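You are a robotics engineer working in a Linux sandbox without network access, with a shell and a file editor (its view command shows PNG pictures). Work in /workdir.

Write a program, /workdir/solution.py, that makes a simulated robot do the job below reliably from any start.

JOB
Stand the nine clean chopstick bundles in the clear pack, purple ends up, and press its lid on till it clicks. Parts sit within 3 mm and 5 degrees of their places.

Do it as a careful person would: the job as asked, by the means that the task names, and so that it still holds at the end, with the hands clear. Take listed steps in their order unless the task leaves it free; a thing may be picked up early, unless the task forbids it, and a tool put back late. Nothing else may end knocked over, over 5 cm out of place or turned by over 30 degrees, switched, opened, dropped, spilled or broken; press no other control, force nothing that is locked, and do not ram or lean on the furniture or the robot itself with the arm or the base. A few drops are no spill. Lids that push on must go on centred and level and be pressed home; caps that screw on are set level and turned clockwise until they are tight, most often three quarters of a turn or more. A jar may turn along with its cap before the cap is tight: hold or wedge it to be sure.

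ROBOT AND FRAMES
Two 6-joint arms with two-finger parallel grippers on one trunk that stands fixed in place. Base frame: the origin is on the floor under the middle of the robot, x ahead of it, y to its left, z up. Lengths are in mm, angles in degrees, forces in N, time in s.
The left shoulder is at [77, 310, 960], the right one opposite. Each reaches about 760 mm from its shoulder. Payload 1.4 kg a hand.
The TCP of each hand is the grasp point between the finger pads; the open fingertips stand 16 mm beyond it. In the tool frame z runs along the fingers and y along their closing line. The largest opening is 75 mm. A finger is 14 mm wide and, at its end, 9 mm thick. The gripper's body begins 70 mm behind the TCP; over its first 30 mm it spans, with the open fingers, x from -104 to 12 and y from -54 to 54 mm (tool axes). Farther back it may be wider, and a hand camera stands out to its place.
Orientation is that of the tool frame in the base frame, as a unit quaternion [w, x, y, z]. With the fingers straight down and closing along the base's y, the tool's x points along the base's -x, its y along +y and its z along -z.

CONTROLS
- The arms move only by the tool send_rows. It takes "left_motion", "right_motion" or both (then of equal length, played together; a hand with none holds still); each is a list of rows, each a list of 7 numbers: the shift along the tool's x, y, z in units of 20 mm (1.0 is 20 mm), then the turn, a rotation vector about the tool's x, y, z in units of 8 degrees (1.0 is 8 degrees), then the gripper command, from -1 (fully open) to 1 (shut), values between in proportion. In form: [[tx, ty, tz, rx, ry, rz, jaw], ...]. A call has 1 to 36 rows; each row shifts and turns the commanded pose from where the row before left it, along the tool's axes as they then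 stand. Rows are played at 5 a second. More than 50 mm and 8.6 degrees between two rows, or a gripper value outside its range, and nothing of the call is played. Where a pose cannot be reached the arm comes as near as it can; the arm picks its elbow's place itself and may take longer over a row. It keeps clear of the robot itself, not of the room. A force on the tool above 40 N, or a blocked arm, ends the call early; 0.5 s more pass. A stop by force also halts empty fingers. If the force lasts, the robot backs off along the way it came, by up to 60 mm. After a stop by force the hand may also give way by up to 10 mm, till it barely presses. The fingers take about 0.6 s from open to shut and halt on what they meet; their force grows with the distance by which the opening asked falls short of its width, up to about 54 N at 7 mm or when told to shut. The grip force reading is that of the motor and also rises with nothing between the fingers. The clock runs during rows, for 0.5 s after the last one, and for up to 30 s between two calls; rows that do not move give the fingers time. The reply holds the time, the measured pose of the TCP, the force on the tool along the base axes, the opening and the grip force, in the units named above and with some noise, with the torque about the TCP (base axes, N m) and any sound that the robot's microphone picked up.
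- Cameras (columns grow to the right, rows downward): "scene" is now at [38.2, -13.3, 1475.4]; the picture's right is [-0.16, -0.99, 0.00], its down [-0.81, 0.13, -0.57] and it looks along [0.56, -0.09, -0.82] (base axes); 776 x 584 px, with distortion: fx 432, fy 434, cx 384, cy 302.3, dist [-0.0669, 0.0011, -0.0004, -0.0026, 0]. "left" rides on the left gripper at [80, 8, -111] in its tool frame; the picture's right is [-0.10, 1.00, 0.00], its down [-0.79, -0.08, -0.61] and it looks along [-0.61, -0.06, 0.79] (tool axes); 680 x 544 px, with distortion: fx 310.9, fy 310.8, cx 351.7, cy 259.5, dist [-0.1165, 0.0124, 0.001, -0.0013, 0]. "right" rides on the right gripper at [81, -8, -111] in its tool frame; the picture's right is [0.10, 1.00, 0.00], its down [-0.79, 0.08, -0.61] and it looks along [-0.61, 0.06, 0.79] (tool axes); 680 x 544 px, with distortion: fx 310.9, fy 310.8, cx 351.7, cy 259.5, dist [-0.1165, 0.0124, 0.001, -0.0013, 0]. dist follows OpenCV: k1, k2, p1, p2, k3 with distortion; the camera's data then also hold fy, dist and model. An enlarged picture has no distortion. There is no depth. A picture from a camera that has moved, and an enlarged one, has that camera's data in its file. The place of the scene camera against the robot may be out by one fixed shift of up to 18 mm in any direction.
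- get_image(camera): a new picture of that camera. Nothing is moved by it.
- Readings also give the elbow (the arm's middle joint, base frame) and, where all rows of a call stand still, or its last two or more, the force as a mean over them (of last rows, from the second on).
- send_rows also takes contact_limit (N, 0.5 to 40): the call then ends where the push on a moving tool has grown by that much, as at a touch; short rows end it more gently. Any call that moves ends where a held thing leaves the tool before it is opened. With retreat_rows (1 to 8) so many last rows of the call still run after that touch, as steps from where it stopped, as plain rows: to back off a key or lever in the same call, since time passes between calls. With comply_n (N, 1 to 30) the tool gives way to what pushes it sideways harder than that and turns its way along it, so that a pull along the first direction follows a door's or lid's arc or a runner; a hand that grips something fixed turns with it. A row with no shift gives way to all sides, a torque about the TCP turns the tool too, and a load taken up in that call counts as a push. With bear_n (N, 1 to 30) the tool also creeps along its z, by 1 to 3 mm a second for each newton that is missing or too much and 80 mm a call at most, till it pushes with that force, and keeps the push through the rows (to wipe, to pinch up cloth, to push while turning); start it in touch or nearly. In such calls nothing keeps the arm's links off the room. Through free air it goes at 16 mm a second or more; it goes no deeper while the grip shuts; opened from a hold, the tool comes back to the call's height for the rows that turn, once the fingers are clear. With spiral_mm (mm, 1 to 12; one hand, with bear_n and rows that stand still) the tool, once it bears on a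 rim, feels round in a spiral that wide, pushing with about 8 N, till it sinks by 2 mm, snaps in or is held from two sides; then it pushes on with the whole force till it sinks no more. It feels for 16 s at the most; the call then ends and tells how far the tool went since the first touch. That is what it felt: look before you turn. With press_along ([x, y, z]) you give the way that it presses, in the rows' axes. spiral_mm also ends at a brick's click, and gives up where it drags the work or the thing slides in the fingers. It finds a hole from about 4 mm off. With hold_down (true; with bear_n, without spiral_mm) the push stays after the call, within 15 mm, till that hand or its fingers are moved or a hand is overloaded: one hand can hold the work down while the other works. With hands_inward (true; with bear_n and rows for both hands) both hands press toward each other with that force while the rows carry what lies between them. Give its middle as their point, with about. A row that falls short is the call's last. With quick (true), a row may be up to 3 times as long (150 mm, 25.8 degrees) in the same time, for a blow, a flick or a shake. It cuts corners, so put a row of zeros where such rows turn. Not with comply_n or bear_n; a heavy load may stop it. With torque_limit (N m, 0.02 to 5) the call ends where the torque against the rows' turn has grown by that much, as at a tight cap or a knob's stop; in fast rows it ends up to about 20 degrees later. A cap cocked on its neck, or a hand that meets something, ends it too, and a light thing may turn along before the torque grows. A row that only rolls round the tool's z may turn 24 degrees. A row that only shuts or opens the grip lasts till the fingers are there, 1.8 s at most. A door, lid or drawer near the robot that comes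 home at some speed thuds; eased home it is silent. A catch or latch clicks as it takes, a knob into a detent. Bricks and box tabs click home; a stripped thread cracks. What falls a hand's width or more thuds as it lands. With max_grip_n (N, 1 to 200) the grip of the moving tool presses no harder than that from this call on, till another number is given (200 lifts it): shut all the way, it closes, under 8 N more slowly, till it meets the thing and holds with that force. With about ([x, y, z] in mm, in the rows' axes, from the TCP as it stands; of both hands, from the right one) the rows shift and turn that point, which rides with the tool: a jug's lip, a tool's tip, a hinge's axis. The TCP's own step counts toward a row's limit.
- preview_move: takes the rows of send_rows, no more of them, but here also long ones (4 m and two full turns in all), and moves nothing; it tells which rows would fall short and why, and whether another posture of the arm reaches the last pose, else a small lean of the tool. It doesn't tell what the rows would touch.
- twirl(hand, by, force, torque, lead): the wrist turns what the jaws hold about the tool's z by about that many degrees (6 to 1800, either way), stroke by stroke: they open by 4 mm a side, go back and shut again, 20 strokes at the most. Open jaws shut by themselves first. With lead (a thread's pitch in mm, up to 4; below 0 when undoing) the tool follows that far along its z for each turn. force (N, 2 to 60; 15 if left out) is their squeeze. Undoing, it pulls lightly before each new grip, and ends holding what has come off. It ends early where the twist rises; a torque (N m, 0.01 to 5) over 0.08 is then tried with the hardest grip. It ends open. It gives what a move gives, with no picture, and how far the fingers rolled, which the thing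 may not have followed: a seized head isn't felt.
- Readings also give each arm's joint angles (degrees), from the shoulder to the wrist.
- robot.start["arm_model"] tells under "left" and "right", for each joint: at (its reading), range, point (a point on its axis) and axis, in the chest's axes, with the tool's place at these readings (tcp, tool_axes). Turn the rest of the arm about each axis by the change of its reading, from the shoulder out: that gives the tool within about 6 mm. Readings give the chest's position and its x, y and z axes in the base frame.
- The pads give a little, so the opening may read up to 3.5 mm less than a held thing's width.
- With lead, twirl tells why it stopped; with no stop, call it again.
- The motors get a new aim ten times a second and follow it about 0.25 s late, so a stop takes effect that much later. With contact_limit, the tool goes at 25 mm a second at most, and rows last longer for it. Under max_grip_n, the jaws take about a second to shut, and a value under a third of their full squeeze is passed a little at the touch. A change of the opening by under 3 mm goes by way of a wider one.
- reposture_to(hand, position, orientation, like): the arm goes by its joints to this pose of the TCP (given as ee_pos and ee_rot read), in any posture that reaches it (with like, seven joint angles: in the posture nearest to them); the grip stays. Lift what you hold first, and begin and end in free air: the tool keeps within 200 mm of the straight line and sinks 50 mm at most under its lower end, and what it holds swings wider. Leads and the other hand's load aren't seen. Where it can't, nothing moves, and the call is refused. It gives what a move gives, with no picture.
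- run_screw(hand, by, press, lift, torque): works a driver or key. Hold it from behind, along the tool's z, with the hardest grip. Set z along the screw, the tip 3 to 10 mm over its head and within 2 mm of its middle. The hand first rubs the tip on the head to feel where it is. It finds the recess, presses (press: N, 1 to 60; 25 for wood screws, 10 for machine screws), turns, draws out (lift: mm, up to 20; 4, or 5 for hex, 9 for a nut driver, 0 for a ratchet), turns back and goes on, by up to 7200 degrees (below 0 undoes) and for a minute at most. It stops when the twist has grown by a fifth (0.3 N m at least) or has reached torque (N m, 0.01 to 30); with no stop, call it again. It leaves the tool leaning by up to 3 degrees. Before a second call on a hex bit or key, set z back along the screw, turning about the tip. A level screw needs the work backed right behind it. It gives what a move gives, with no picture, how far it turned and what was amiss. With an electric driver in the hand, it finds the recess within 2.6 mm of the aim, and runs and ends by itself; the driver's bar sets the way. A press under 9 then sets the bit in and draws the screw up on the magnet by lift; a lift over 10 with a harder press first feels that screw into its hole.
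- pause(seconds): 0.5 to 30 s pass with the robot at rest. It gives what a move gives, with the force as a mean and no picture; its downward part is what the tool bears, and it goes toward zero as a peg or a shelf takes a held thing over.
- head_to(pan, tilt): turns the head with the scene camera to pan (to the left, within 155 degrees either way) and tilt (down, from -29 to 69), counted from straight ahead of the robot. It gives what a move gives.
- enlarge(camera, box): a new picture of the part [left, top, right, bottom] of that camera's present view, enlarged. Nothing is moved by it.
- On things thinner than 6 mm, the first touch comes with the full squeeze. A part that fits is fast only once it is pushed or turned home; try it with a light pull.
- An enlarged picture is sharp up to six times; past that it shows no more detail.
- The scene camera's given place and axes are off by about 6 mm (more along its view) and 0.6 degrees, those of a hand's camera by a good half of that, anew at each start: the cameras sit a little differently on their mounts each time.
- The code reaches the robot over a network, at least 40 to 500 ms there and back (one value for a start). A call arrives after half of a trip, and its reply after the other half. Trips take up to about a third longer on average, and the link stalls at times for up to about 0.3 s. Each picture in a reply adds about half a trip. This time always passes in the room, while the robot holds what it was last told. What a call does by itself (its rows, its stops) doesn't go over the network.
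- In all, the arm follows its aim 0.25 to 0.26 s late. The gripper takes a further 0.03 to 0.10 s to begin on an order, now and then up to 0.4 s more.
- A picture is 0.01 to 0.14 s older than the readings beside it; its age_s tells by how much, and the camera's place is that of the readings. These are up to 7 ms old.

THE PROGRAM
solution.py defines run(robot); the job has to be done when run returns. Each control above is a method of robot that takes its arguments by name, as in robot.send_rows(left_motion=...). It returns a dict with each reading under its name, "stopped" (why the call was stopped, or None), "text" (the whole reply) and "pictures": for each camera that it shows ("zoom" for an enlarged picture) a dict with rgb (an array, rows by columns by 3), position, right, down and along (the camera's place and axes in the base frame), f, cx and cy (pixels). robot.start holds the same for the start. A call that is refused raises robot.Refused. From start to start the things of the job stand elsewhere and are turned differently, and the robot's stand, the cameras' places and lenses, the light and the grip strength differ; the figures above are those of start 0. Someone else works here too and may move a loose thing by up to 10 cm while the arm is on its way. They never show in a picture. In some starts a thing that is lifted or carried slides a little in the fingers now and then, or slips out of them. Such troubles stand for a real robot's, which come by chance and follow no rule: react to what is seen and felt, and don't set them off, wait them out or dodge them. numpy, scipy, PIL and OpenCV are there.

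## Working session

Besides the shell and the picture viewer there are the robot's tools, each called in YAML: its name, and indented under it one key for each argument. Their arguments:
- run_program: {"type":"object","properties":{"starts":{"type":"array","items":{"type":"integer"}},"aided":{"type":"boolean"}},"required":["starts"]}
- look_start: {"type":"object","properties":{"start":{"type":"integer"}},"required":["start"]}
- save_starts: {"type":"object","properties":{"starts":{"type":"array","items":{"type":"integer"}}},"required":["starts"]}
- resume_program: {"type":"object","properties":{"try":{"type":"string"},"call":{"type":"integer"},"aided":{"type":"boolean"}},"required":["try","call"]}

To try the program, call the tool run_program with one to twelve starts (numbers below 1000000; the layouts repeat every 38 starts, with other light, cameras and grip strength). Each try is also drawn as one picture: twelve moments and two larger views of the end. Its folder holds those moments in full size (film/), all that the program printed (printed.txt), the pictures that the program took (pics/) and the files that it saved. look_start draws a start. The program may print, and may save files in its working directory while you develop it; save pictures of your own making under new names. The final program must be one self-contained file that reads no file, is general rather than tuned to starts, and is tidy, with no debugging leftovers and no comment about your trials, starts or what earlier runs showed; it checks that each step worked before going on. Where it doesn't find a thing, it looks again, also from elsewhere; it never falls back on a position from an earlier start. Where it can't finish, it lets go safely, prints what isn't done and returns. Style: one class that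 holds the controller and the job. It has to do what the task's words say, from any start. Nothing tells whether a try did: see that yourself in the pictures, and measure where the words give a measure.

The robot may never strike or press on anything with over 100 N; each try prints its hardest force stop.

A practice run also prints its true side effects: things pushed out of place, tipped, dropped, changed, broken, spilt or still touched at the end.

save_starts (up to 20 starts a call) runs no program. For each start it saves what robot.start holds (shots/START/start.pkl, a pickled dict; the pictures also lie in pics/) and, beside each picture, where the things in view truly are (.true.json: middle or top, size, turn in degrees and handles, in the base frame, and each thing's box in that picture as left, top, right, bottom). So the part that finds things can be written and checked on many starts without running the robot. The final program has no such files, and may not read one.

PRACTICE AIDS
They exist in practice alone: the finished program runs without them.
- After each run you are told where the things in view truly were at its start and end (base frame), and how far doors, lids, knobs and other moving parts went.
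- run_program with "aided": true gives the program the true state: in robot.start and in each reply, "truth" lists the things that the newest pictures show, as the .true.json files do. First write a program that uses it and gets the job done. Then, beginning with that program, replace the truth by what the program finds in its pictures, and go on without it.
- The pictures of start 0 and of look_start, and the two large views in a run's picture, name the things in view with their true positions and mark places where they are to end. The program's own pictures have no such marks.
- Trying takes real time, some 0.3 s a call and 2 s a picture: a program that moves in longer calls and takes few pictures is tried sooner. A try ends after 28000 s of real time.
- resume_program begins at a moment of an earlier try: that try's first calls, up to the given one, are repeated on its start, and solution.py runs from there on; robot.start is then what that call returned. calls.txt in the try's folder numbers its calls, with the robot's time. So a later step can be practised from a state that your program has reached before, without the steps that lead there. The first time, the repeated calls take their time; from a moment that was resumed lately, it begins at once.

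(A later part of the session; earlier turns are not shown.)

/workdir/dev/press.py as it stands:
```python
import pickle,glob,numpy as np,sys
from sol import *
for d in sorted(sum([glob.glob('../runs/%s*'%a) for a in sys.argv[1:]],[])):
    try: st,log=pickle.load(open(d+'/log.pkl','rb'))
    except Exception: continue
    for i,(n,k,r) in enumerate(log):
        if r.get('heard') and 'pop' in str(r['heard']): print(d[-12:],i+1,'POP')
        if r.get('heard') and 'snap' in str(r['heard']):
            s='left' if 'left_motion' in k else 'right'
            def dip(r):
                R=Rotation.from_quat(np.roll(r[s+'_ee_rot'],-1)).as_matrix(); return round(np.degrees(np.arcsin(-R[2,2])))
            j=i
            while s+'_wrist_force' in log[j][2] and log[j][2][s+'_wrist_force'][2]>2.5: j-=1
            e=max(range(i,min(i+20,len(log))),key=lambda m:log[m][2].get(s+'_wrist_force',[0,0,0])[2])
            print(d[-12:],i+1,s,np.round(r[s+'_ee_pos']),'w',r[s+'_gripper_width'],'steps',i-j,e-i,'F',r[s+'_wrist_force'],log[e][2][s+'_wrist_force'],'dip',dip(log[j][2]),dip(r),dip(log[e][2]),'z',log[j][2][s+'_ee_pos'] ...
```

run_program:
  starts: [251,252,254,255,257,258,259,261]

```text
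start 251: the program ran to its end; ended at 2061 s after 829 calls; force stops 1, the hardest at 40 N; side effects: none; picture: runs/039_start251/film.png
truly, at the start (base frame, mm): chopstick bundle middle [433.0, 175.0, 752.0], turned -91.0 degrees; chopstick bundle middle [435.0, 222.0, 752.0], turned -91.0 degrees; chopstick bundle middle [425.0, 287.0, 752.0], turned -91.0 degrees; chopstick bundle middle [433.0, 336.0, 752.0], turned -91.0 degrees; chopstick bundle middle [471.0, 382.0, 752.0], turned -91.0 degrees; chopstick bundle middle [473.0, -44.0, 752.0], turned -87.0 degrees; chopstick bundle middle [491.0, -176.0, 752.0], turned -87.0 degrees; chopstick bundle middle [426.0, -226.0, 752.0], turned -89.0 degrees; chopstick bundle middle [385.0, -286.0, 752.0], turned -87.0 degrees; clear lid middle [553.0, 74.0, 822.0], turned -1.0 degrees; clear pack middle [385.0, 50.0, 818.0], turned -90.0 degrees; spoilt bundle middle [433.0, -124.0, 752.0], turned -89.0 degrees; thumb nut middle [460.0, 525.0, 747.0], turned -90.0 degrees; cover clip middle [520.0, 525.0, 749.0], turned -90.0 degrees
truly, at the end (base frame, mm): chopstick bundle middle [425.0, 45.0, 890.0], turned -90.0 degrees; chopstick bundle middle [421.0, 75.0, 884.0], turned 90.0 degrees; chopstick bundle middle [425.0, 287.0, 752.0], turned -91.0 degrees; chopstick bundle middle [433.0, 336.0, 752.0], turned -91.0 degrees; chopstick bundle middle [471.0, 382.0, 752.0], turned -91.0 degrees; chopstick bundle middle [421.0, 105.0, 878.0], turned -90.0 degrees; chopstick bundle middle [395.0, 45.0, 893.0], turned -90.0 degrees; chopstick bundle middle [400.0, -68.0, 753.0], turned 123.0 degrees; chopstick bundle middle [385.0, -286.0, 752.0], turned -87.0 degrees; clear lid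 middle [553.0, 74.0, 822.0], turned -1.0 degrees; blue chopstick rest middle [320.0, -475.0, 748.0], turned -6.0 degrees; yellow chopstick rest middle [320.0, -405.0, 748.0], turned 5.0 degrees; scrap tray middle [335.0, 645.0, 752.0], turned -90.0 degrees; thumb nut middle [460.0, 525.0, 747.0], turned -90.0 degrees; thumb nut middle [460.0, 575.0, 747.0], turned -90.0 degrees; yellow chopstick middle [500.0, -473.0, 758.0], turned 0.0 degrees
[37] Setback: the bundle is not where it was.
[245] Setback: the bundle does not stand in its cell.
[284] Setback: the bundle has slid in the fingers.
[330] Setback: the bundle is not seen in the hand.
[566] Setback: the bundle does not go into its cell.
[570] Setback: the right arm finds no free way.
[574] Setback: the right arm finds no free way.
[622] Setback: the bundle has slid in the fingers.
[657] Setback: the bundle is not seen in the hand.
[705] Setback: the bundle has slid in the fingers.
[810] Setback: a move was stopped in row 8 (right hand): the force on the tool passed its limit at 40 N (the readings are from after the stop); the commanded pose is now the measured one.
[814] Setback: the right arm finds no free way.
[818] Setback: the right arm finds no free way.
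[829] Not done: 3 of nine bundles stand in the pack, and the lid is not home.

start 252: the program ran to its end; ended at 1899 s after 766 calls; force stops 0; side effects: none; picture: runs/039_start252/film.png
truly, at the start (base frame, mm): chopstick bundle middle [477.0, 25.0, 752.0], turned -90.0 degrees; chopstick bundle middle [485.0, 72.0, 752.0], turned -91.0 degrees; chopstick bundle middle [450.0, 118.0, 752.0], turned -90.0 degrees; chopstick bundle middle [492.0, 181.0, 752.0], turned -85.0 degrees; chopstick bundle middle [474.0, 242.0, 752.0], turned -89.0 degrees; chopstick bundle middle [505.0, -211.0, 752.0], turned -88.0 degrees; chopstick bundle middle [553.0, -329.0, 752.0], turned -91.0 degrees; chopstick bundle middle [474.0, -377.0, 752.0], turned -88.0 degrees; chopstick bundle middle [535.0, -477.0, 752.0], turned -81.0 degrees; clear lid middle [652.0, -92.0, 822.0], turned -56.0 degrees; scrap tray middle [385.0, 495.0, 752.0], turned -90.0 degrees; yellow chopstick rest middle [370.0, -555.0, 748.0], turned 5.0 degrees; blue chopstick rest middle [370.0, -625.0, 748.0], turned -6.0 degrees; thumb nut middle [510.0, 425.0, 747.0], turned -90.0 degrees; element cover middle [470.0, 550.0, 747.0], turned -90.0 degrees; thumb nut middle [510.0, 375.0, 747.0], turned -90.0 degrees
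truly, at the end (base frame, mm): chopstick bundle middle [467.0, -131.0, 872.0], turned -90.0 degrees; chopstick bundle middle [466.0, -69.0, 872.0], turned 90.0 degrees; chopstick bundle middle [434.0, -131.0, 872.0], turned -90.0 degrees; chopstick bundle middle [438.0, -68.0, 872.0], turned -90.0 degrees; chopstick bundle middle [403.0, -100.0, 872.0], turned 90.0 degrees; chopstick bundle middle [467.0, -99.0, 872.0], turned -90.0 degrees; chopstick bundle middle [434.0, -98.0, 872.0], turned 90.0 degrees; chopstick bundle middle [403.0, -131.0, 872.0], turned -90.0 degrees; chopstick bundle middle [404.0, -70.0, 872.0], turned 90.0 degrees; clear lid middle [436.0, -99.0, 949.0], turned -91.0 degrees; scrap tray middle [385.0, 495.0, 752.0], turned -90.0 degrees; yellow chopstick rest middle [370.0, -555.0, 748.0], turned 5.0 degrees; blue chopstick rest middle [370.0, -625.0, 748.0], turned -6.0 degrees; element cover middle [470.0, 550.0, 747.0], turned -90.0 degrees; thumb nut middle [510.0, 425.0, 747.0], turned -90.0 degrees; thumb nut middle [510.0, 375.0, 747.0], turned -90.0 degrees
[42] Setback: the bundle has slid in the fingers.
[135] Setback: the bundle is not where it was.
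[177] Setback: the bundle has slid in the fingers.
[263] Setback: the bundle does not stand in its cell.
[292] Setback: the bundle is not where it was.
[322] Setback: the bundle is not where it was.
[612] Setback: the bundle has slid in the fingers.
[766] Done: nine bundles stand in the pack and the lid has clicked home.

start 254: the program ran to its end; ended at 2603 s after 956 calls; force stops 0; side effects: none; picture: runs/039_start254/film.png
truly, at the start (base frame, mm): chopstick bundle middle [554.0, 5.0, 752.0], turned -97.0 degrees; chopstick bundle middle [565.0, 83.0, 752.0], turned -91.0 degrees; chopstick bundle middle [524.0, 126.0, 752.0], turned -90.0 degrees; chopstick bundle middle [517.0, 184.0, 752.0], turned -88.0 degrees; chopstick bundle middle [526.0, 242.0, 752.0], turned -89.0 degrees; chopstick bundle middle [539.0, -217.0, 752.0], turned -91.0 degrees; chopstick bundle middle [593.0, -328.0, 752.0], turned -93.0 degrees; chopstick bundle middle [548.0, -386.0, 752.0], turned -89.0 degrees; chopstick bundle middle [486.0, -490.0, 752.0], turned -82.0 degrees; clear lid middle [656.0, -110.0, 822.0], turned -152.0 degrees; scrap tray middle [435.0, 495.0, 752.0], turned -90.0 degrees; yellow chopstick rest middle [420.0, -555.0, 748.0], turned 5.0 degrees; blue chopstick rest middle [420.0, -625.0, 748.0], turned -6.0 degrees; element cover middle [520.0, 550.0, 747.0], turned -90.0 degrees; thumb nut middle [560.0, 425.0, 747.0], turned -90.0 degrees; thumb nut middle [560.0, 375.0, 747.0], turned -90.0 degrees
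truly, at the end (base frame, mm): chopstick bundle middle [486.0, -67.0, 872.0], turned -90.0 degrees; chopstick bundle middle [517.0, -100.0, 872.0], turned -90.0 degrees; chopstick bundle middle [516.0, -68.0, 872.0], turned -90.0 degrees; chopstick bundle middle [455.0, -131.0, 872.0], turned -90.0 degrees; chopstick bundle middle [455.0, -98.0, 872.0], turned 90.0 degrees; chopstick bundle middle [518.0, -130.0, 872.0], turned -90.0 degrees; chopstick bundle middle [486.0, -129.0, 872.0], turned 90.0 degrees; chopstick bundle middle [486.0, -100.0, 872.0], turned -90.0 degrees; chopstick bundle middle [454.0, -69.0, 872.0], turned -90.0 degrees; clear lid middle [486.0, -99.0, 949.0], turned 89.0 degrees; yellow chopstick rest middle [420.0, -555.0, 748.0], turned 5.0 degrees; scrap tray middle [435.0, 495.0, 752.0], turned -90.0 degrees; blue chopstick rest middle [420.0, -625.0, 748.0], turned -6.0 degrees; element cover middle [520.0, 550.0, 747.0], turned -90.0 degrees; thumb nut middle [560.0, 425.0, 747.0], turned -90.0 degrees; thumb nut middle [560.0, 375.0, 747.0], turned -90.0 degrees
[45] Setback: the bundle has slid in the fingers.
[53] Setback: the bundle has slid in the fingers.
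[58] Setback: the left arm fell short.
[271] Setback: the bundle does not stand in its cell.
[408] Setback: the bundle is not where it was.
[438] Setback: the bundle is not where it was.
[585] Setback: the bundle has slid in the fingers.
[643] Setback: the bundle has slid in the fingers.
[788] Setback: the lid is not home.
[847] Setback: the lid is not home.
[906] Setback: the lid is not home.
[956] Done: nine bundles stand in the pack and the lid has clicked home.

start 255: the program ran to its end; ended at 2538 s after 1113 calls; force stops 3, the hardest at 46 N; side effects: shop pack tipped; picture: runs/039_start255/film.png
truly, at the start (base frame, mm): chopstick bundle middle [394.0, 48.0, 752.0], turned -93.0 degrees; chopstick bundle middle [371.0, 115.0, 752.0], turned -92.0 degrees; chopstick bundle middle [357.0, 183.0, 752.0], turned -91.0 degrees; chopstick bundle middle [383.0, 236.0, 752.0], turned -91.0 degrees; chopstick bundle middle [374.0, 292.0, 752.0], turned -89.0 degrees; chopstick bundle middle [359.0, -156.0, 752.0], turned -80.0 degrees; chopstick bundle middle [409.0, -285.0, 752.0], turned -87.0 degrees; chopstick bundle middle [382.0, -333.0, 752.0], turned -90.0 degrees; chopstick bundle middle [379.0, -406.0, 752.0], turned -89.0 degrees; clear lid middle [471.0, -51.0, 822.0], turned -87.0 degrees; clear pack middle [335.0, -50.0, 818.0], turned -90.0 degrees; spoilt bundle middle [383.0, -224.0, 752.0], turned -89.0 degrees; leaflet middle [691.0, -61.0, 873.0], turned -75.0 degrees
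truly, at the end (base frame, mm): chopstick bundle middle [394.0, 48.0, 752.0], turned -93.0 degrees; chopstick bundle middle [458.0, -139.0, 770.0], turned -176.0 degrees; chopstick bundle middle [491.0, -131.0, 769.0], turned -174.0 degrees; chopstick bundle middle [535.0, 161.0, 753.0], turned -129.0 degrees; chopstick bundle middle [374.0, 292.0, 752.0], turned -89.0 degrees; chopstick bundle middle [428.0, -141.0, 771.0], turned 4.0 degrees; chopstick bundle middle [461.0, -133.0, 798.0], turned 6.0 degrees; chopstick bundle middle [381.0, -317.0, 752.0], turned -98.0 degrees; chopstick bundle middle [379.0, -406.0, 752.0], turned -89.0 degrees; clear lid middle [557.0, -32.0, 822.0], turned -82.0 degrees; yellow chopstick rest middle [270.0, -505.0, 748.0], turned 5.0 degrees; scrap tray middle [285.0, 545.0, 752.0], turned -90.0 degrees; blue chopstick rest middle [270.0, -575.0, 748.0], turned -6.0 degrees; thumb nut middle [410.0, 475.0, 747.0], turned -90.0 degrees; thumb nut middle [410.0, 425.0, 747.0], turned -90.0 degrees; element cover middle [370.0, 600.0, 747.0], turned -90.0 degrees
[188] Setback: the bundle has slid in the fingers.
[222] Setback: the bundle does not stand in its cell.
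[385] Setback: the bundle is not seen in the hand.
[593] Setback: the bundle does not go into its cell.
[743] Setback: the bundle does not go into its cell.
[903] Setback: the bundle does not go into its cell.
[940] Setback: a move was stopped in row 2 (right hand): the force on the tool passed its limit at 45 N (the readings are from after the stop); the commanded pose is now the measured one.
[973] Setback: a move was stopped in row 1 (right hand): the force on the tool passed its limit at 46 N (the readings are from after the stop); the commanded pose is now the measured one.
[1005] Setback: a move was stopped in row 2 (right hand): the force on the tool passed its limit at 44 N (the readings are from after the stop); the commanded pose is now the measured one.
[1035] Setback: a move was stopped in row 2 (right hand): the arm was blocked (hand on something outside); the commanded pose is now the measured one.
[1071] Setback: the right hand missed.
[1107] Setback: the right hand missed.
[1113] Not done: 3 of nine bundles stand in the pack, and the lid is not home.

start 257: the program ran to its end; ended at 2461 s after 906 calls; force stops 0; side effects: none; picture: runs/039_start257/film.png
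truly, at the start (base frame, mm): chopstick bundle middle [552.0, 8.0, 752.0], turned -93.0 degrees; chopstick bundle middle [533.0, 74.0, 752.0], turned -89.0 degrees; chopstick bundle middle [518.0, 130.0, 752.0], turned -90.0 degrees; chopstick bundle middle [523.0, 197.0, 752.0], turned -90.0 degrees; chopstick bundle middle [524.0, 242.0, 752.0], turned -89.0 degrees; chopstick bundle middle [557.0, -215.0, 752.0], turned -94.0 degrees; chopstick bundle middle [544.0, -329.0, 752.0], turned -89.0 degrees; chopstick bundle middle [532.0, -383.0, 752.0], turned -90.0 degrees; chopstick bundle middle [586.0, -476.0, 752.0], turned -75.0 degrees; clear lid middle [688.0, -104.0, 822.0], turned -104.0 degrees; scrap tray middle [435.0, 495.0, 752.0], turned -90.0 degrees; yellow chopstick rest middle [420.0, -555.0, 748.0], turned 5.0 degrees; blue chopstick rest middle [420.0, -625.0, 748.0], turned -6.0 degrees; element cover middle [520.0, 550.0, 747.0], turned -90.0 degrees; thumb nut middle [560.0, 425.0, 747.0], turned -90.0 degrees; thumb nut middle [560.0, 375.0, 747.0], turned -90.0 degrees
truly, at the end (base frame, mm): chopstick bundle middle [453.0, -132.0, 872.0], turned -90.0 degrees; chopstick bundle middle [516.0, -100.0, 872.0], turned 90.0 degrees; chopstick bundle middle [514.0, -68.0, 872.0], turned 90.0 degrees; chopstick bundle middle [453.0, -100.0, 872.0], turned -90.0 degrees; chopstick bundle middle [453.0, -70.0, 872.0], turned 90.0 degrees; chopstick bundle middle [515.0, -130.0, 872.0], turned -90.0 degrees; chopstick bundle middle [484.0, -132.0, 872.0], turned 90.0 degrees; chopstick bundle middle [487.0, -100.0, 872.0], turned 90.0 degrees; chopstick bundle middle [485.0, -70.0, 872.0], turned -90.0 degrees; clear lid middle [485.0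, -100.0, 949.0], turned 90.0 degrees; yellow chopstick rest middle [420.0, -555.0, 748.0], turned 5.0 degrees; scrap tray middle [435.0, 495.0, 752.0], turned -90.0 degrees; blue chopstick rest middle [420.0, -625.0, 748.0], turned -6.0 degrees; element cover middle [520.0, 550.0, 747.0], turned -90.0 degrees; thumb nut middle [560.0, 425.0, 747.0], turned -90.0 degrees; thumb nut middle [560.0, 375.0, 747.0], turned -90.0 degrees
[136] Setback: the bundle has slid in the fingers.
[212] Setback: the bundle has slid in the fingers.
[251] Setback: the bundle is not where it was.
[307] Setback: the right hand missed.
[368] Setback: the bundle has slid in the fingers.
[473] Setback: the bundle does not stand in its cell.
[502] Setback: the bundle is not where it was.
[532] Setback: the bundle is not where it was.
[585] Setback: the bundle slipped out of the fingers.
[673] Setback: the bundle has slid in the fingers.
[906] Done: nine bundles stand in the pack and the lid has clicked home.

start 258: the program ran to its end; ended at 1567 s after 469 calls; force stops 0; side effects: shop pack tipped; picture: runs/039_start258/film.png
truly, at the start (base frame, mm): chopstick bundle middle [466.0, 19.0, 752.0], turned -95.0 degrees; chopstick bundle middle [485.0, 72.0, 752.0], turned -91.0 degrees; chopstick bundle middle [504.0, 126.0, 752.0], turned -91.0 degrees; chopstick bundle middle [483.0, 186.0, 752.0], turned -91.0 degrees; chopstick bundle middle [453.0, 237.0, 752.0], turned -88.0 degrees; chopstick bundle middle [479.0, -213.0, 752.0], turned -93.0 degrees; chopstick bundle middle [516.0, -321.0, 752.0], turned -89.0 degrees; chopstick bundle middle [468.0, -371.0, 752.0], turned -88.0 degrees; chopstick bundle middle [473.0, -417.0, 752.0], turned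 -90.0 degrees; clear lid middle [648.0, -91.0, 822.0], turned -178.0 degrees; clear pack middle [435.0, -100.0, 818.0], turned -90.0 degrees; scrap tray middle [385.0, 495.0, 752.0], turned -90.0 degrees; spoilt bundle middle [483.0, -274.0, 752.0], turned -89.0 degrees; thumb nut middle [510.0, 425.0, 747.0], turned -90.0 degrees; thumb nut middle [510.0, 375.0, 747.0], turned -90.0 degrees; element cover middle [470.0, 550.0, 747.0], turned -90.0 degrees
truly, at the end (base frame, mm): chopstick bundle middle [431.0, 11.0, 767.0], turned -58.0 degrees; chopstick bundle middle [485.0, 72.0, 752.0], turned -91.0 degrees; chopstick bundle middle [504.0, 126.0, 752.0], turned -91.0 degrees; chopstick bundle middle [483.0, 186.0, 752.0], turned -91.0 degrees; chopstick bundle middle [453.0, 237.0, 752.0], turned -88.0 degrees; chopstick bundle middle [478.0, -217.0, 752.0], turned -91.0 degrees; chopstick bundle middle [516.0, -321.0, 752.0], turned -89.0 degrees; chopstick bundle middle [468.0, -371.0, 752.0], turned -88.0 degrees; chopstick bundle middle [473.0, -417.0, 752.0], turned -90.0 degrees; clear lid middle [648.0, -91.0, 822.0], turned -178.0 degrees; scrap tray middle [385.0, 495.0, 752.0], turned -90.0 degrees; yellow chopstick rest middle [370.0, -555.0, 748.0], turned 5.0 degrees; blue chopstick rest middle [370.0, -625.0, 748.0], turned -6.0 degrees; element cover middle [470.0, 550.0, 747.0], turned -90.0 degrees; clear pack middle [418.0, -222.0, 815.0], turned 6.0 degrees; thumb nut middle [510.0, 425.0, 747.0], turned -90.0 degrees
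[32] Setback: the bundle is not where it was.
[110] Setback: the bundle does not stand in its cell.
[139] Setback: the bundle is not where it was.
[178] Setback: the left hand missed.
[215] Setback: a move was stopped in row 3 (left hand): the held thing left the tool; the commanded pose is now the measured one.
[253] Setback: the left hand missed.
[291] Setback: the left hand missed.
[328] Setback: the left hand missed.
[365] Setback: the left hand missed.
[429] Setback: the right hand missed.
[444] Setback: the right hand missed.
[457] Setback: the right hand missed.
[469] Not done: 0 of nine bundles stand in the pack, and the lid is not home.

start 259: the program ran to its end; ended at 2127 s after 857 calls; force stops 0; side effects: none; picture: runs/039_start259/film.png
truly, at the start (base frame, mm): chopstick bundle middle [505.0, 109.0, 752.0], turned -86.0 degrees; chopstick bundle middle [486.0, 175.0, 752.0], turned -92.0 degrees; chopstick bundle middle [502.0, 228.0, 752.0], turned -90.0 degrees; chopstick bundle middle [439.0, 283.0, 752.0], turned -96.0 degrees; chopstick bundle middle [453.0, 339.0, 752.0], turned -91.0 degrees; chopstick bundle middle [464.0, -120.0, 752.0], turned -86.0 degrees; chopstick bundle middle [460.0, -234.0, 752.0], turned -87.0 degrees; chopstick bundle middle [498.0, -292.0, 752.0], turned -90.0 degrees; chopstick bundle middle [465.0, -367.0, 752.0], turned -96.0 degrees; clear lid middle [613.0, -10.0, 822.0], turned 125.0 degrees; clear pack middle [435.0, 0.0, 818.0], turned -90.0 degrees; scrap tray middle [385.0, 595.0, 752.0], turned -90.0 degrees; spoilt bundle middle [483.0, -174.0, 752.0], turned -89.0 degrees; thumb nut middle [510.0, 475.0, 747.0], turned -90.0 degrees; thumb nut middle [510.0,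 525.0, 747.0], turned -90.0 degrees; element cover middle [470.0, 650.0, 747.0], turned -90.0 degrees
truly, at the end (base frame, mm): chopstick bundle middle [466.0, -31.0, 872.0], turned -89.0 degrees; chopstick bundle middle [465.0, 2.0, 872.0], turned -90.0 degrees; chopstick bundle middle [465.0, 32.0, 872.0], turned -90.0 degrees; chopstick bundle middle [403.0, 0.0, 872.0], turned -90.0 degrees; chopstick bundle middle [437.0, 1.0, 872.0], turned 90.0 degrees; chopstick bundle middle [403.0, 31.0, 872.0], turned -90.0 degrees; chopstick bundle middle [434.0, -30.0, 872.0], turned 90.0 degrees; chopstick bundle middle [434.0, 31.0, 872.0], turned -90.0 degrees; chopstick bundle middle [403.0, -30.0, 872.0], turned 90.0 degrees; clear lid middle [435.0, 0.0, 949.0], turned 90.0 degrees; yellow chopstick rest middle [370.0, -455.0, 748.0], turned 5.0 degrees; blue chopstick rest middle [370.0, -525.0, 748.0], turned -6.0 degrees; scrap tray middle [385.0, 595.0, 752.0], turned -90.0 degrees; thumb nut middle [510.0, 475.0, 747.0], turned -90.0 degrees; thumb nut middle [510.0, 525.0, 747.0], turned -90.0 degrees; element cover middle [470.0, 650.0, 747.0], turned -90.0 degrees
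[39] Setback: the bundle slipped out of the fingers.
[128] Setback: the bundle slipped out of the fingers.
[267] Setback: the bundle is not where it was.
[345] Setback: the bundle does not stand in its cell.
[417] Setback: the bundle slipped out of the fingers.
[585] Setback: the bundle is not seen in the hand.
[671] Setback: the bundle has slid in the fingers.
[857] Done: nine bundles stand in the pack and the lid has clicked home.

start 261: the program ran to its end; ended at 2693 s after 1221 calls; force stops 0; side effects: none; picture: runs/039_start261/film.png
truly, at the start (base frame, mm): chopstick bundle middle [571.0, -32.0, 752.0], turned -96.0 degrees; chopstick bundle middle [532.0, 31.0, 752.0], turned -91.0 degrees; chopstick bundle middle [525.0, 85.0, 752.0], turned -93.0 degrees; chopstick bundle middle [533.0, 136.0, 752.0], turned -91.0 degrees; chopstick bundle middle [535.0, 187.0, 752.0], turned -93.0 degrees; chopstick bundle middle [615.0, -263.0, 752.0], turned -93.0 degrees; chopstick bundle middle [572.0, -385.0, 752.0], turned -93.0 degrees; chopstick bundle middle [532.0, -433.0, 752.0], turned -90.0 degrees; chopstick bundle middle [563.0, -527.0, 752.0], turned -84.0 degrees; clear lid middle [649.0, -140.0, 822.0], turned -110.0 degrees; clear pack middle [485.0, -150.0, 818.0], turned -90.0 degrees; scrap tray middle [435.0, 445.0, 752.0], turned -90.0 degrees; spoilt bundle middle [533.0, -324.0, 752.0], turned -89.0 degrees; element cover middle [520.0, 500.0, 747.0], turned -90.0 degrees; thumb nut middle [560.0, 375.0, 747.0], turned -90.0 degrees; thumb nut middle [560.0, 325.0, 747.0], turned -90.0 degrees
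truly, at the end (base frame, mm): chopstick bundle middle [467.0, -30.0, 753.0], turned -115.0 degrees; chopstick bundle middle [522.0, -135.0, 884.0], turned -90.0 degrees; chopstick bundle middle [525.0, 85.0, 752.0], turned -93.0 degrees; chopstick bundle middle [533.0, 136.0, 752.0], turned -91.0 degrees; chopstick bundle middle [535.0, 187.0, 752.0], turned -93.0 degrees; chopstick bundle middle [522.0, -166.0, 880.0], turned -90.0 degrees; chopstick bundle middle [572.0, -385.0, 752.0], turned -93.0 degrees; chopstick bundle middle [532.0, -433.0, 752.0], turned -90.0 degrees; chopstick bundle middle [563.0, -527.0, 752.0], turned -84.0 degrees; clear lid middle [649.0, -140.0, 822.0], turned -110.0 degrees; scrap tray middle [435.0, 445.0, 752.0], turned -90.0 degrees; yellow chopstick rest middle [420.0, -605.0, 748.0], turned 5.0 degrees; blue chopstick rest middle [420.0, -675.0, 748.0], turned -6.0 degrees; element cover middle [520.0, 500.0, 747.0], turned -90.0 degrees; thumb nut middle [560.0, 375.0, 747.0], turned -90.0 degrees; spoilt bundle middle [533.0, -324.0, 752.0], turned -89.0 degrees
[134] Setback: the bundle has slid in the fingers.
[179] Setback: the bundle does not stand in its cell.
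[208] Setback: the bundle is not where it was.
[461] Setback: the bundle does not go into its cell.
[465] Setback: the left arm finds no free way.
[469] Setback: the left arm finds no free way.
[518] Setback: the bundle is not seen in the hand.
[733] Setback: the bundle is not seen in the hand.
[967] Setback: the bundle does not go into its cell.
[1201] Setback: the bundle does not go into its cell.
[1205] Setback: the left arm finds no free way.
[1209] Setback: the left arm finds no free way.
[1221] Not done: 2 of nine bundles stand in the pack, and the lid is not home.
```

```bash
cd /workdir/dev; export OMP_NUM_THREADS=1 OPENBLAS_NUM_THREADS=1; cp plain_032.py ../solution.py; python3 press.py 039; for s in 251 252 254 255 257 258 259 261; do echo == $s; awk '/INJECT wrong/{w=1} /INJECT|>>>/{print} /slide/{split($0,a," "); if (a[8]<0.17 || a[11]>0.12) print}' ../runs/039_start$s/notes.txt | cut -c1-90 | head -32; done
```

```text
039_start252 762 right [ 430. -102. 1023.] w 35.9 steps 13 0 F [-3.9, -2.6, 17.9] [-3.9, -2.6, 17.9] dip 57 46 46 z 1025.4 1022.8 1022.8
039_start254 902 right [ 495. -100. 1010.] w 53.7 steps 19 0 F [0.8, 0.8, 15.5] [0.8, 0.8, 15.5] dip 61 40 40 z 1016.8 1009.9 1009.9
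039_start257 899 right [ 483. -102. 1019.] w 36.1 steps 13 3 F [-1.8, -2.0, 14.3] [-2.7, -1.1, 16.6] dip 52 41 38 z 1022.5 1019.4 1019.4
039_start259 853 right [ 439.   -7. 1010.] w 33.9 steps 17 0 F [-1.6, -1.1, 16.0] [-1.6, -1.1, 16.0] dip 54 40 40 z 1015.7 1010.1 1010.1
== 251
37 >>> Setback: the bundle is not where it was.
80 slide bundle 3 grip 37 at0 0.38 far -20 0.19
90 slide bundle 3 grip -62 at0 0.28 far -20 0.23
130 slide bundle 6 grip -73 at0 0.31 far -20 0.23
170 slide bundle 0 grip 44 at0 0.28 far -20 0.27
208 slide bundle 1 grip 1 at0 0.41 far -20 0.23
219 slide bundle 1 grip -89 at0 0.27 far -20 0.17
225 INJECT wrong cell 3 [ -0. -62.]
245 >>> Setback: the bundle does not stand in its cell.
279 INJECT bundle 4 -40
284 slide bundle 4 grip 40 at0 -0.02 far 40 0.35
284 >>> Setback: the bundle has slid in the fingers.
293 slide bundle 4 grip 4 at0 0.32 far -20 0.14
302 slide bundle 4 grip -95 at0 0.32 far -20 0.20
330 slide bundle 4 grip 103 at0 0.00 far 100 0.01
330 >>> Setback: the bundle is not seen in the hand.
378 slide bundle 0 grip -22 at0 0.31 far -20 0.19
378 INJECT late bundle 0 -25
387 slide bundle 0 grip 80 at0 0.23 far -20 0.16
406 slide bundle 0 grip 81 at0 0.22 far -20 0.17
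424 slide bundle 0 grip 83 at0 0.11 far 20 0.09
442 slide bundle 0 grip 84 at0 0.13 far 20 0.09
460 slide bundle 0 grip 84 at0 0.14 far 20 0.09
478 slide bundle 0 grip 84 at0 0.13 far 20 0.09
496 slide bundle 0 grip 84 at0 0.13 far 20 0.09
514 slide bundle 0 grip 83 at0 0.13 far 20 0.08
532 slide bundle 0 grip 84 at0 0.13 far 20 0.09
550 slide bundle 0 grip 84 at0 0.13 far 20 0.08
566 >>> Setback: the bundle does not go into its cell.
570 >>> Setback: the right arm finds no free way.
574 >>> Setback: the right arm finds no free way.
617 INJECT bundle 0 -55
== 252
37 INJECT bundle 1 -70
42 slide bundle 1 grip 41 at0 0.40 far -20 0.27
42 >>> Setback: the bundle has slid in the fingers.
50 slide bundle 1 grip 41 at0 0.41 far -20 0.28
60 slide bundle 1 grip -53 at0 0.26 far -20 0.25
101 slide bundle 3 grip 1 at0 0.29 far -20 0.22
135 >>> Setback: the bundle is not where it was.
172 INJECT bundle 0 -70
177 slide bundle 0 grip -9 at0 -0.01 far 70 0.40
177 >>> Setback: the bundle has slid in the fingers.
186 slide bundle 0 grip -73 at0 0.43 far 20 0.19
196 slide bundle 0 grip -2 at0 0.29 far -20 0.24
235 slide bundle 5 grip 3 at0 0.27 far -20 0.21
242 INJECT wrong cell 3 [-31.  31.]
263 >>> Setback: the bundle does not stand in its cell.
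292 >>> Setback: the bundle is not where it was.
322 >>> Setback: the bundle is not where it was.
378 slide bundle 0 grip 63 at0 0.29 far -20 0.17
388 slide bundle 0 grip -2 at0 0.26 far -20 0.13
432 slide bundle 4 grip -58 at0 0.35 far -20 0.25
472 slide bundle 2 grip -0 at0 0.41 far -20 0.22
482 slide bundle 2 grip -91 at0 0.36 far -20 0.24
482 INJECT late bundle 2 -50
491 slide bundle 2 grip 74 at0 0.24 far 20 0.25
509 slide bundle 2 grip 72 at0 0.20 far 20 0.28
526 slide bundle 2 grip 53 at0 0.27 far -20 0.21
543 slide bundle 2 grip 53 at0 0.28 far -20 0.22
574 slide bundle 8 grip 2 at0 0.16 far -20 0.20
607 INJECT bundle 6 70
612 slide bundle 6 grip -70 at0 -0.08 far -80 0.41
612 >>> Setback: the bundle has slid in the fingers.
621 slide bundle 6 grip 5 at0 0.00 far -40 0.00
== 254
40 INJECT bundle 4 28
45 slide bundle 4 grip 72 at0 0.06 far 90 0.26
45 >>> Setback: the bundle has slid in the fingers.
53 slide bundle 4 grip -47 at0 0.18 far 20 0.36
53 >>> Setback: the bundle has slid in the fingers.
58 >>> Setback: the left arm fell short.
99 INJECT bundle 3 -28
104 slide bundle 3 grip -39 at0 0.29 far -20 0.21
147 slide bundle 0 grip -95 at0 0.34 far -20 0.19
159 slide bundle 0 grip -28 at0 0.36 far -20 0.27
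198 slide bundle 2 grip -60 at0 0.30 far -20 0.20
242 slide bundle 6 grip 41 at0 0.25 far -20 0.24
250 INJECT wrong cell 3 [-31.  62.]
253 slide bundle 6 grip 98 at0 0.16 far -20 0.19
271 >>> Setback: the bundle does not stand in its cell.
326 slide bundle 0 grip 45 at0 0.46 far -20 0.34
335 slide bundle 0 grip -69 at0 0.30 far -20 0.22
378 slide bundle 8 grip 4 at0 0.29 far -20 0.24
408 >>> Setback: the bundle is not where it was.
438 >>> Setback: the bundle is not where it was.
480 slide bundle 0 grip -1 at0 0.41 far -20 0.22
490 slide bundle 0 grip -62 at0 0.36 far -20 0.24
532 slide bundle 1 grip -0 at0 0.39 far -20 0.22
541 slide bundle 1 grip -86 at0 0.28 far -20 0.23
580 INJECT bundle 5 -55
585 slide bundle 5 grip 57 at0 0.01 far 60 0.42
585 >>> Setback: the bundle has slid in the fingers.
593 slide bundle 5 grip -2 at0 0.33 far -20 0.19
603 slide bundle 5 grip -88 at0 0.30 far -20 0.24
638 INJECT bundle 7 -70
643 slide bundle 7 grip 70 at0 0.03 far 70 0.42
643 >>> Setback: the bundle has slid in the fingers.
== 255
42 slide bundle 1 grip -60 at0 0.40 far -20 0.24
51 slide bundle 1 grip 44 at0 0.30 far -20 0.15
90 slide bundle 6 grip -1 at0 0.44 far -20 0.25
100 slide bundle 6 grip -108 at0 0.36 far -20 0.21
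139 slide bundle 3 grip 3 at0 0.45 far -20 0.22
150 slide bundle 3 grip -99 at0 0.35 far -20 0.26
183 INJECT bundle 0 70
188 slide bundle 0 grip -69 at0 0.00 far -80 0.49
188 >>> Setback: the bundle has slid in the fingers.
197 slide bundle 0 grip 4 at0 0.26 far -20 0.22
203 INJECT wrong cell 3 [-0. 31.]
222 >>> Setback: the bundle does not stand in its cell.
261 slide bundle 4 grip 1 at0 0.41 far -20 0.24
270 slide bundle 4 grip -107 at0 0.33 far -20 0.20
296 slide bundle 4 grip 103 at0 0.16 far 100 -0.04
313 slide bundle 4 grip 104 at0 0.10 far 100 -0.08
331 slide bundle 4 grip 105 at0 0.03 far 50 -0.06
349 slide bundle 4 grip 107 at0 -0.01 far 30 0.02
367 slide bundle 4 grip 108 at0 -0.06 far 30 0.05
385 slide bundle 4 grip 108 at0 -0.07 far 30 0.06
385 >>> Setback: the bundle is not seen in the hand.
431 slide bundle 4 grip 20 at0 0.39 far -20 0.27
593 >>> Setback: the bundle does not go into its cell.
743 >>> Setback: the bundle does not go into its cell.
903 >>> Setback: the bundle does not go into its cell.
940 >>> Setback: a move was stopped in row 2 (right hand): the force on the tool passed it
973 >>> Setback: a move was stopped in row 1 (right hand): the force on the tool passed it
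1005 >>> Setback: a move was stopped in row 2 (right hand): the force on the tool passed i
1035 >>> Setback: a move was stopped in row 2 (right hand): the arm was blocked (hand on s
1071 >>> Setback: the right hand missed.
1107 >>> Setback: the right hand missed.
1113 >>> Not done: 3 of nine bundles stand in the pack, and the lid is not home.
== 257
45 slide bundle 1 grip 2 at0 0.32 far -20 0.29
86 slide bundle 2 grip -2 at0 0.45 far -20 0.25
96 slide bundle 2 grip -102 at0 0.40 far -20 0.29
131 INJECT bundle 6 70
136 slide bundle 6 grip -75 at0 0.11 far -80 0.37
136 >>> Setback: the bundle has slid in the fingers.
145 slide bundle 6 grip 10 at0 0.00 far 30 0.02
154 slide bundle 6 grip -93 at0 0.32 far -20 0.13
177 slide bundle 6 grip 96 at0 0.21 far -20 0.13
207 INJECT bundle 4 70
212 slide bundle 4 grip -70 at0 -0.08 far -90 0.42
212 >>> Setback: the bundle has slid in the fingers.
221 slide bundle 4 grip 8 at0 0.33 far -20 0.27
230 slide bundle 4 grip 99 at0 0.19 far -20 0.15
251 >>> Setback: the bundle is not where it was.
286 INJECT bundle 1 -28
291 slide bundle 1 grip 27 at0 0.00 far -60 0.00
301 slide bundle 1 grip -68 at0 0.27 far -20 0.31
307 >>> Setback: the right hand missed.
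316 slide bundle 1 grip -81 at0 0.31 far 20 0.21
328 slide bundle 1 grip -4 at0 0.27 far -20 0.20
337 slide bundle 1 grip 100 at0 0.20 far -20 0.15
363 INJECT bundle 9 -28
368 slide bundle 9 grip 27 at0 0.08 far 20 0.34
368 >>> Setback: the bundle has slid in the fingers.
376 slide bundle 9 grip 1 at0 0.31 far -20 0.15
386 slide bundle 9 grip -65 at0 0.46 far -20 0.25
396 slide bundle 9 grip 44 at0 0.36 far -20 0.31
438 slide bundle 3 grip 21 at0 0.46 far -20 0.25
447 slide bundle 3 grip -56 at0 0.24 far -20 0.18
453 INJECT wrong cell 6 [-0. 62.]
473 >>> Setback: the bundle does not stand in its cell.
== 258
32 >>> Setback: the bundle is not where it was.
75 slide bundle 2 grip -1 at0 0.40 far -20 0.23
84 slide bundle 2 grip -59 at0 0.33 far -20 0.25
90 INJECT wrong cell 0 [-31.  31.]
110 >>> Setback: the bundle does not stand in its cell.
139 >>> Setback: the bundle is not where it was.
178 >>> Setback: the left hand missed.
215 >>> Setback: a move was stopped in row 3 (left hand): the held thing left the tool; th
253 >>> Setback: the left hand missed.
291 >>> Setback: the left hand missed.
328 >>> Setback: the left hand missed.
365 >>> Setback: the left hand missed.
423 slide bundle 2 grip 103 at0 0.00 far 20 0.00
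429 >>> Setback: the right hand missed.
438 slide bundle 2 grip 103 at0 0.00 far 20 0.00
444 >>> Setback: the right hand missed.
452 slide bundle 2 grip 103 at0 0.00 far 20 0.00
457 >>> Setback: the right hand missed.
469 >>> Not done: 0 of nine bundles stand in the pack, and the lid is not home.
== 259
39 >>> Setback: the bundle slipped out of the fingers.
83 slide bundle 4 grip -0 at0 0.42 far -20 0.23
92 slide bundle 4 grip -86 at0 0.36 far -20 0.24
128 >>> Setback: the bundle slipped out of the fingers.
171 slide bundle 1 grip -1 at0 0.41 far -20 0.23
183 slide bundle 1 grip -90 at0 0.36 far -20 0.24
224 slide bundle 0 grip 2 at0 0.40 far -20 0.22
235 slide bundle 0 grip -65 at0 0.36 far -20 0.24
267 >>> Setback: the bundle is not where it was.
309 slide bundle 0 grip -0 at0 0.42 far -20 0.24
319 slide bundle 0 grip -101 at0 0.35 far -20 0.27
325 INJECT wrong cell 3 [-31.  62.]
345 >>> Setback: the bundle does not stand in its cell.
410 slide bundle 0 grip -0 at0 0.22 far -20 0.28
417 >>> Setback: the bundle slipped out of the fingers.
452 INJECT bundle 5 -40
457 slide bundle 5 grip 5 at0 0.38 far -20 0.28
497 slide bundle 7 grip -1 at0 0.37 far -20 0.14
507 slide bundle 7 grip -88 at0 0.36 far -20 0.28
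546 slide bundle 8 grip 3 at0 0.24 far -20 0.23
580 INJECT bundle 6 70
585 slide bundle 6 grip -69 at0 0.08 far -20 0.14
585 >>> Setback: the bundle is not seen in the hand.
632 slide bundle 1 grip -0 at0 0.39 far -20 0.26
666 INJECT bundle 0 -70
671 slide bundle 0 grip 69 at0 0.00 far 70 0.39
671 >>> Setback: the bundle has slid in the fingers.
680 slide bundle 0 grip -1 at0 0.36 far -20 0.23
690 slide bundle 0 grip -103 at0 0.29 far -20 0.23
729 slide bundle 2 grip 17 at0 0.37 far -20 0.23
857 >>> Done: nine bundles stand in the pack and the lid has clicked home.
== 261
43 slide bundle 4 grip 4 at0 0.44 far -20 0.24
52 slide bundle 4 grip -49 at0 0.24 far -20 0.22
58 INJECT wrong cell 0 [-31.  62.]
61 slide bundle 4 grip 99 at0 0.23 far -20 0.16
92 slide bundle 1 grip -0 at0 0.30 far -20 0.18
129 INJECT bundle 3 -70
134 slide bundle 3 grip 72 at0 0.01 far 70 0.42
134 >>> Setback: the bundle has slid in the fingers.
143 slide bundle 3 grip -1 at0 0.43 far -20 0.23
152 slide bundle 3 grip -87 at0 0.37 far -20 0.24
179 >>> Setback: the bundle does not stand in its cell.
208 >>> Setback: the bundle is not where it was.
264 slide bundle 1 grip 44 at0 0.32 far 20 0.32
275 slide bundle 1 grip -57 at0 0.28 far -20 0.20
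337 slide bundle 1 grip 106 at0 0.16 far 100 -0.04
355 slide bundle 1 grip 106 at0 0.14 far 100 -0.04
373 slide bundle 1 grip 107 at0 0.10 far 100 -0.01
391 slide bundle 1 grip 108 at0 0.11 far 100 -0.01
409 slide bundle 1 grip 109 at0 0.08 far 20 -0.00
427 slide bundle 1 grip 109 at0 0.02 far 20 0.06
445 slide bundle 1 grip 112 at0 0.01 far 20 0.01
461 >>> Setback: the bundle does not go into its cell.
465 >>> Setback: the left arm finds no free way.
469 >>> Setback: the left arm finds no free way.
518 slide bundle 1 grip 3 at0 0.01 far 70 0.17
518 >>> Setback: the bundle is not seen in the hand.
563 slide bundle 1 grip -15 at0 0.39 far -20 0.25
563 INJECT late bundle 1 -25
571 slide bundle 1 grip 78 at0 0.32 far -20 0.21
589 slide bundle 1 grip 76 at0 0.34 far -20 0.23
607 slide bundle 1 grip 77 at0 0.33 far -20 0.21
625 slide bundle 1 grip 78 at0 0.32 far -20 0.19
```

```bash
cd /workdir; ls; wc -l src/*.py; cat dev/mk.sh
```

```text
__pycache__
dev
pics
runs
shots
solution.py
src
start0
  276 src/a_head.py
  164 src/b_edges.py
  238 src/c_core.py
  135 src/d_move.py
  219 src/e_survey.py
  241 src/f_pick.py
   97 src/g_fill.py
  207 src/h_lid.py
   66 src/i_work.py
 1643 total
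#!/bin/bash
# usage: mk.sh [exp]  -> builds dev/sol.py and solution.py
cd /workdir; cat src/[a-z]_*.py > dev/sol.py
if [ -n "$1" ]; then cat dev/sol.py dev/dbg.py dev/$1.py > solution.py; else cp dev/sol.py solution.py; fi
python3 -m py_compile solution.py
```

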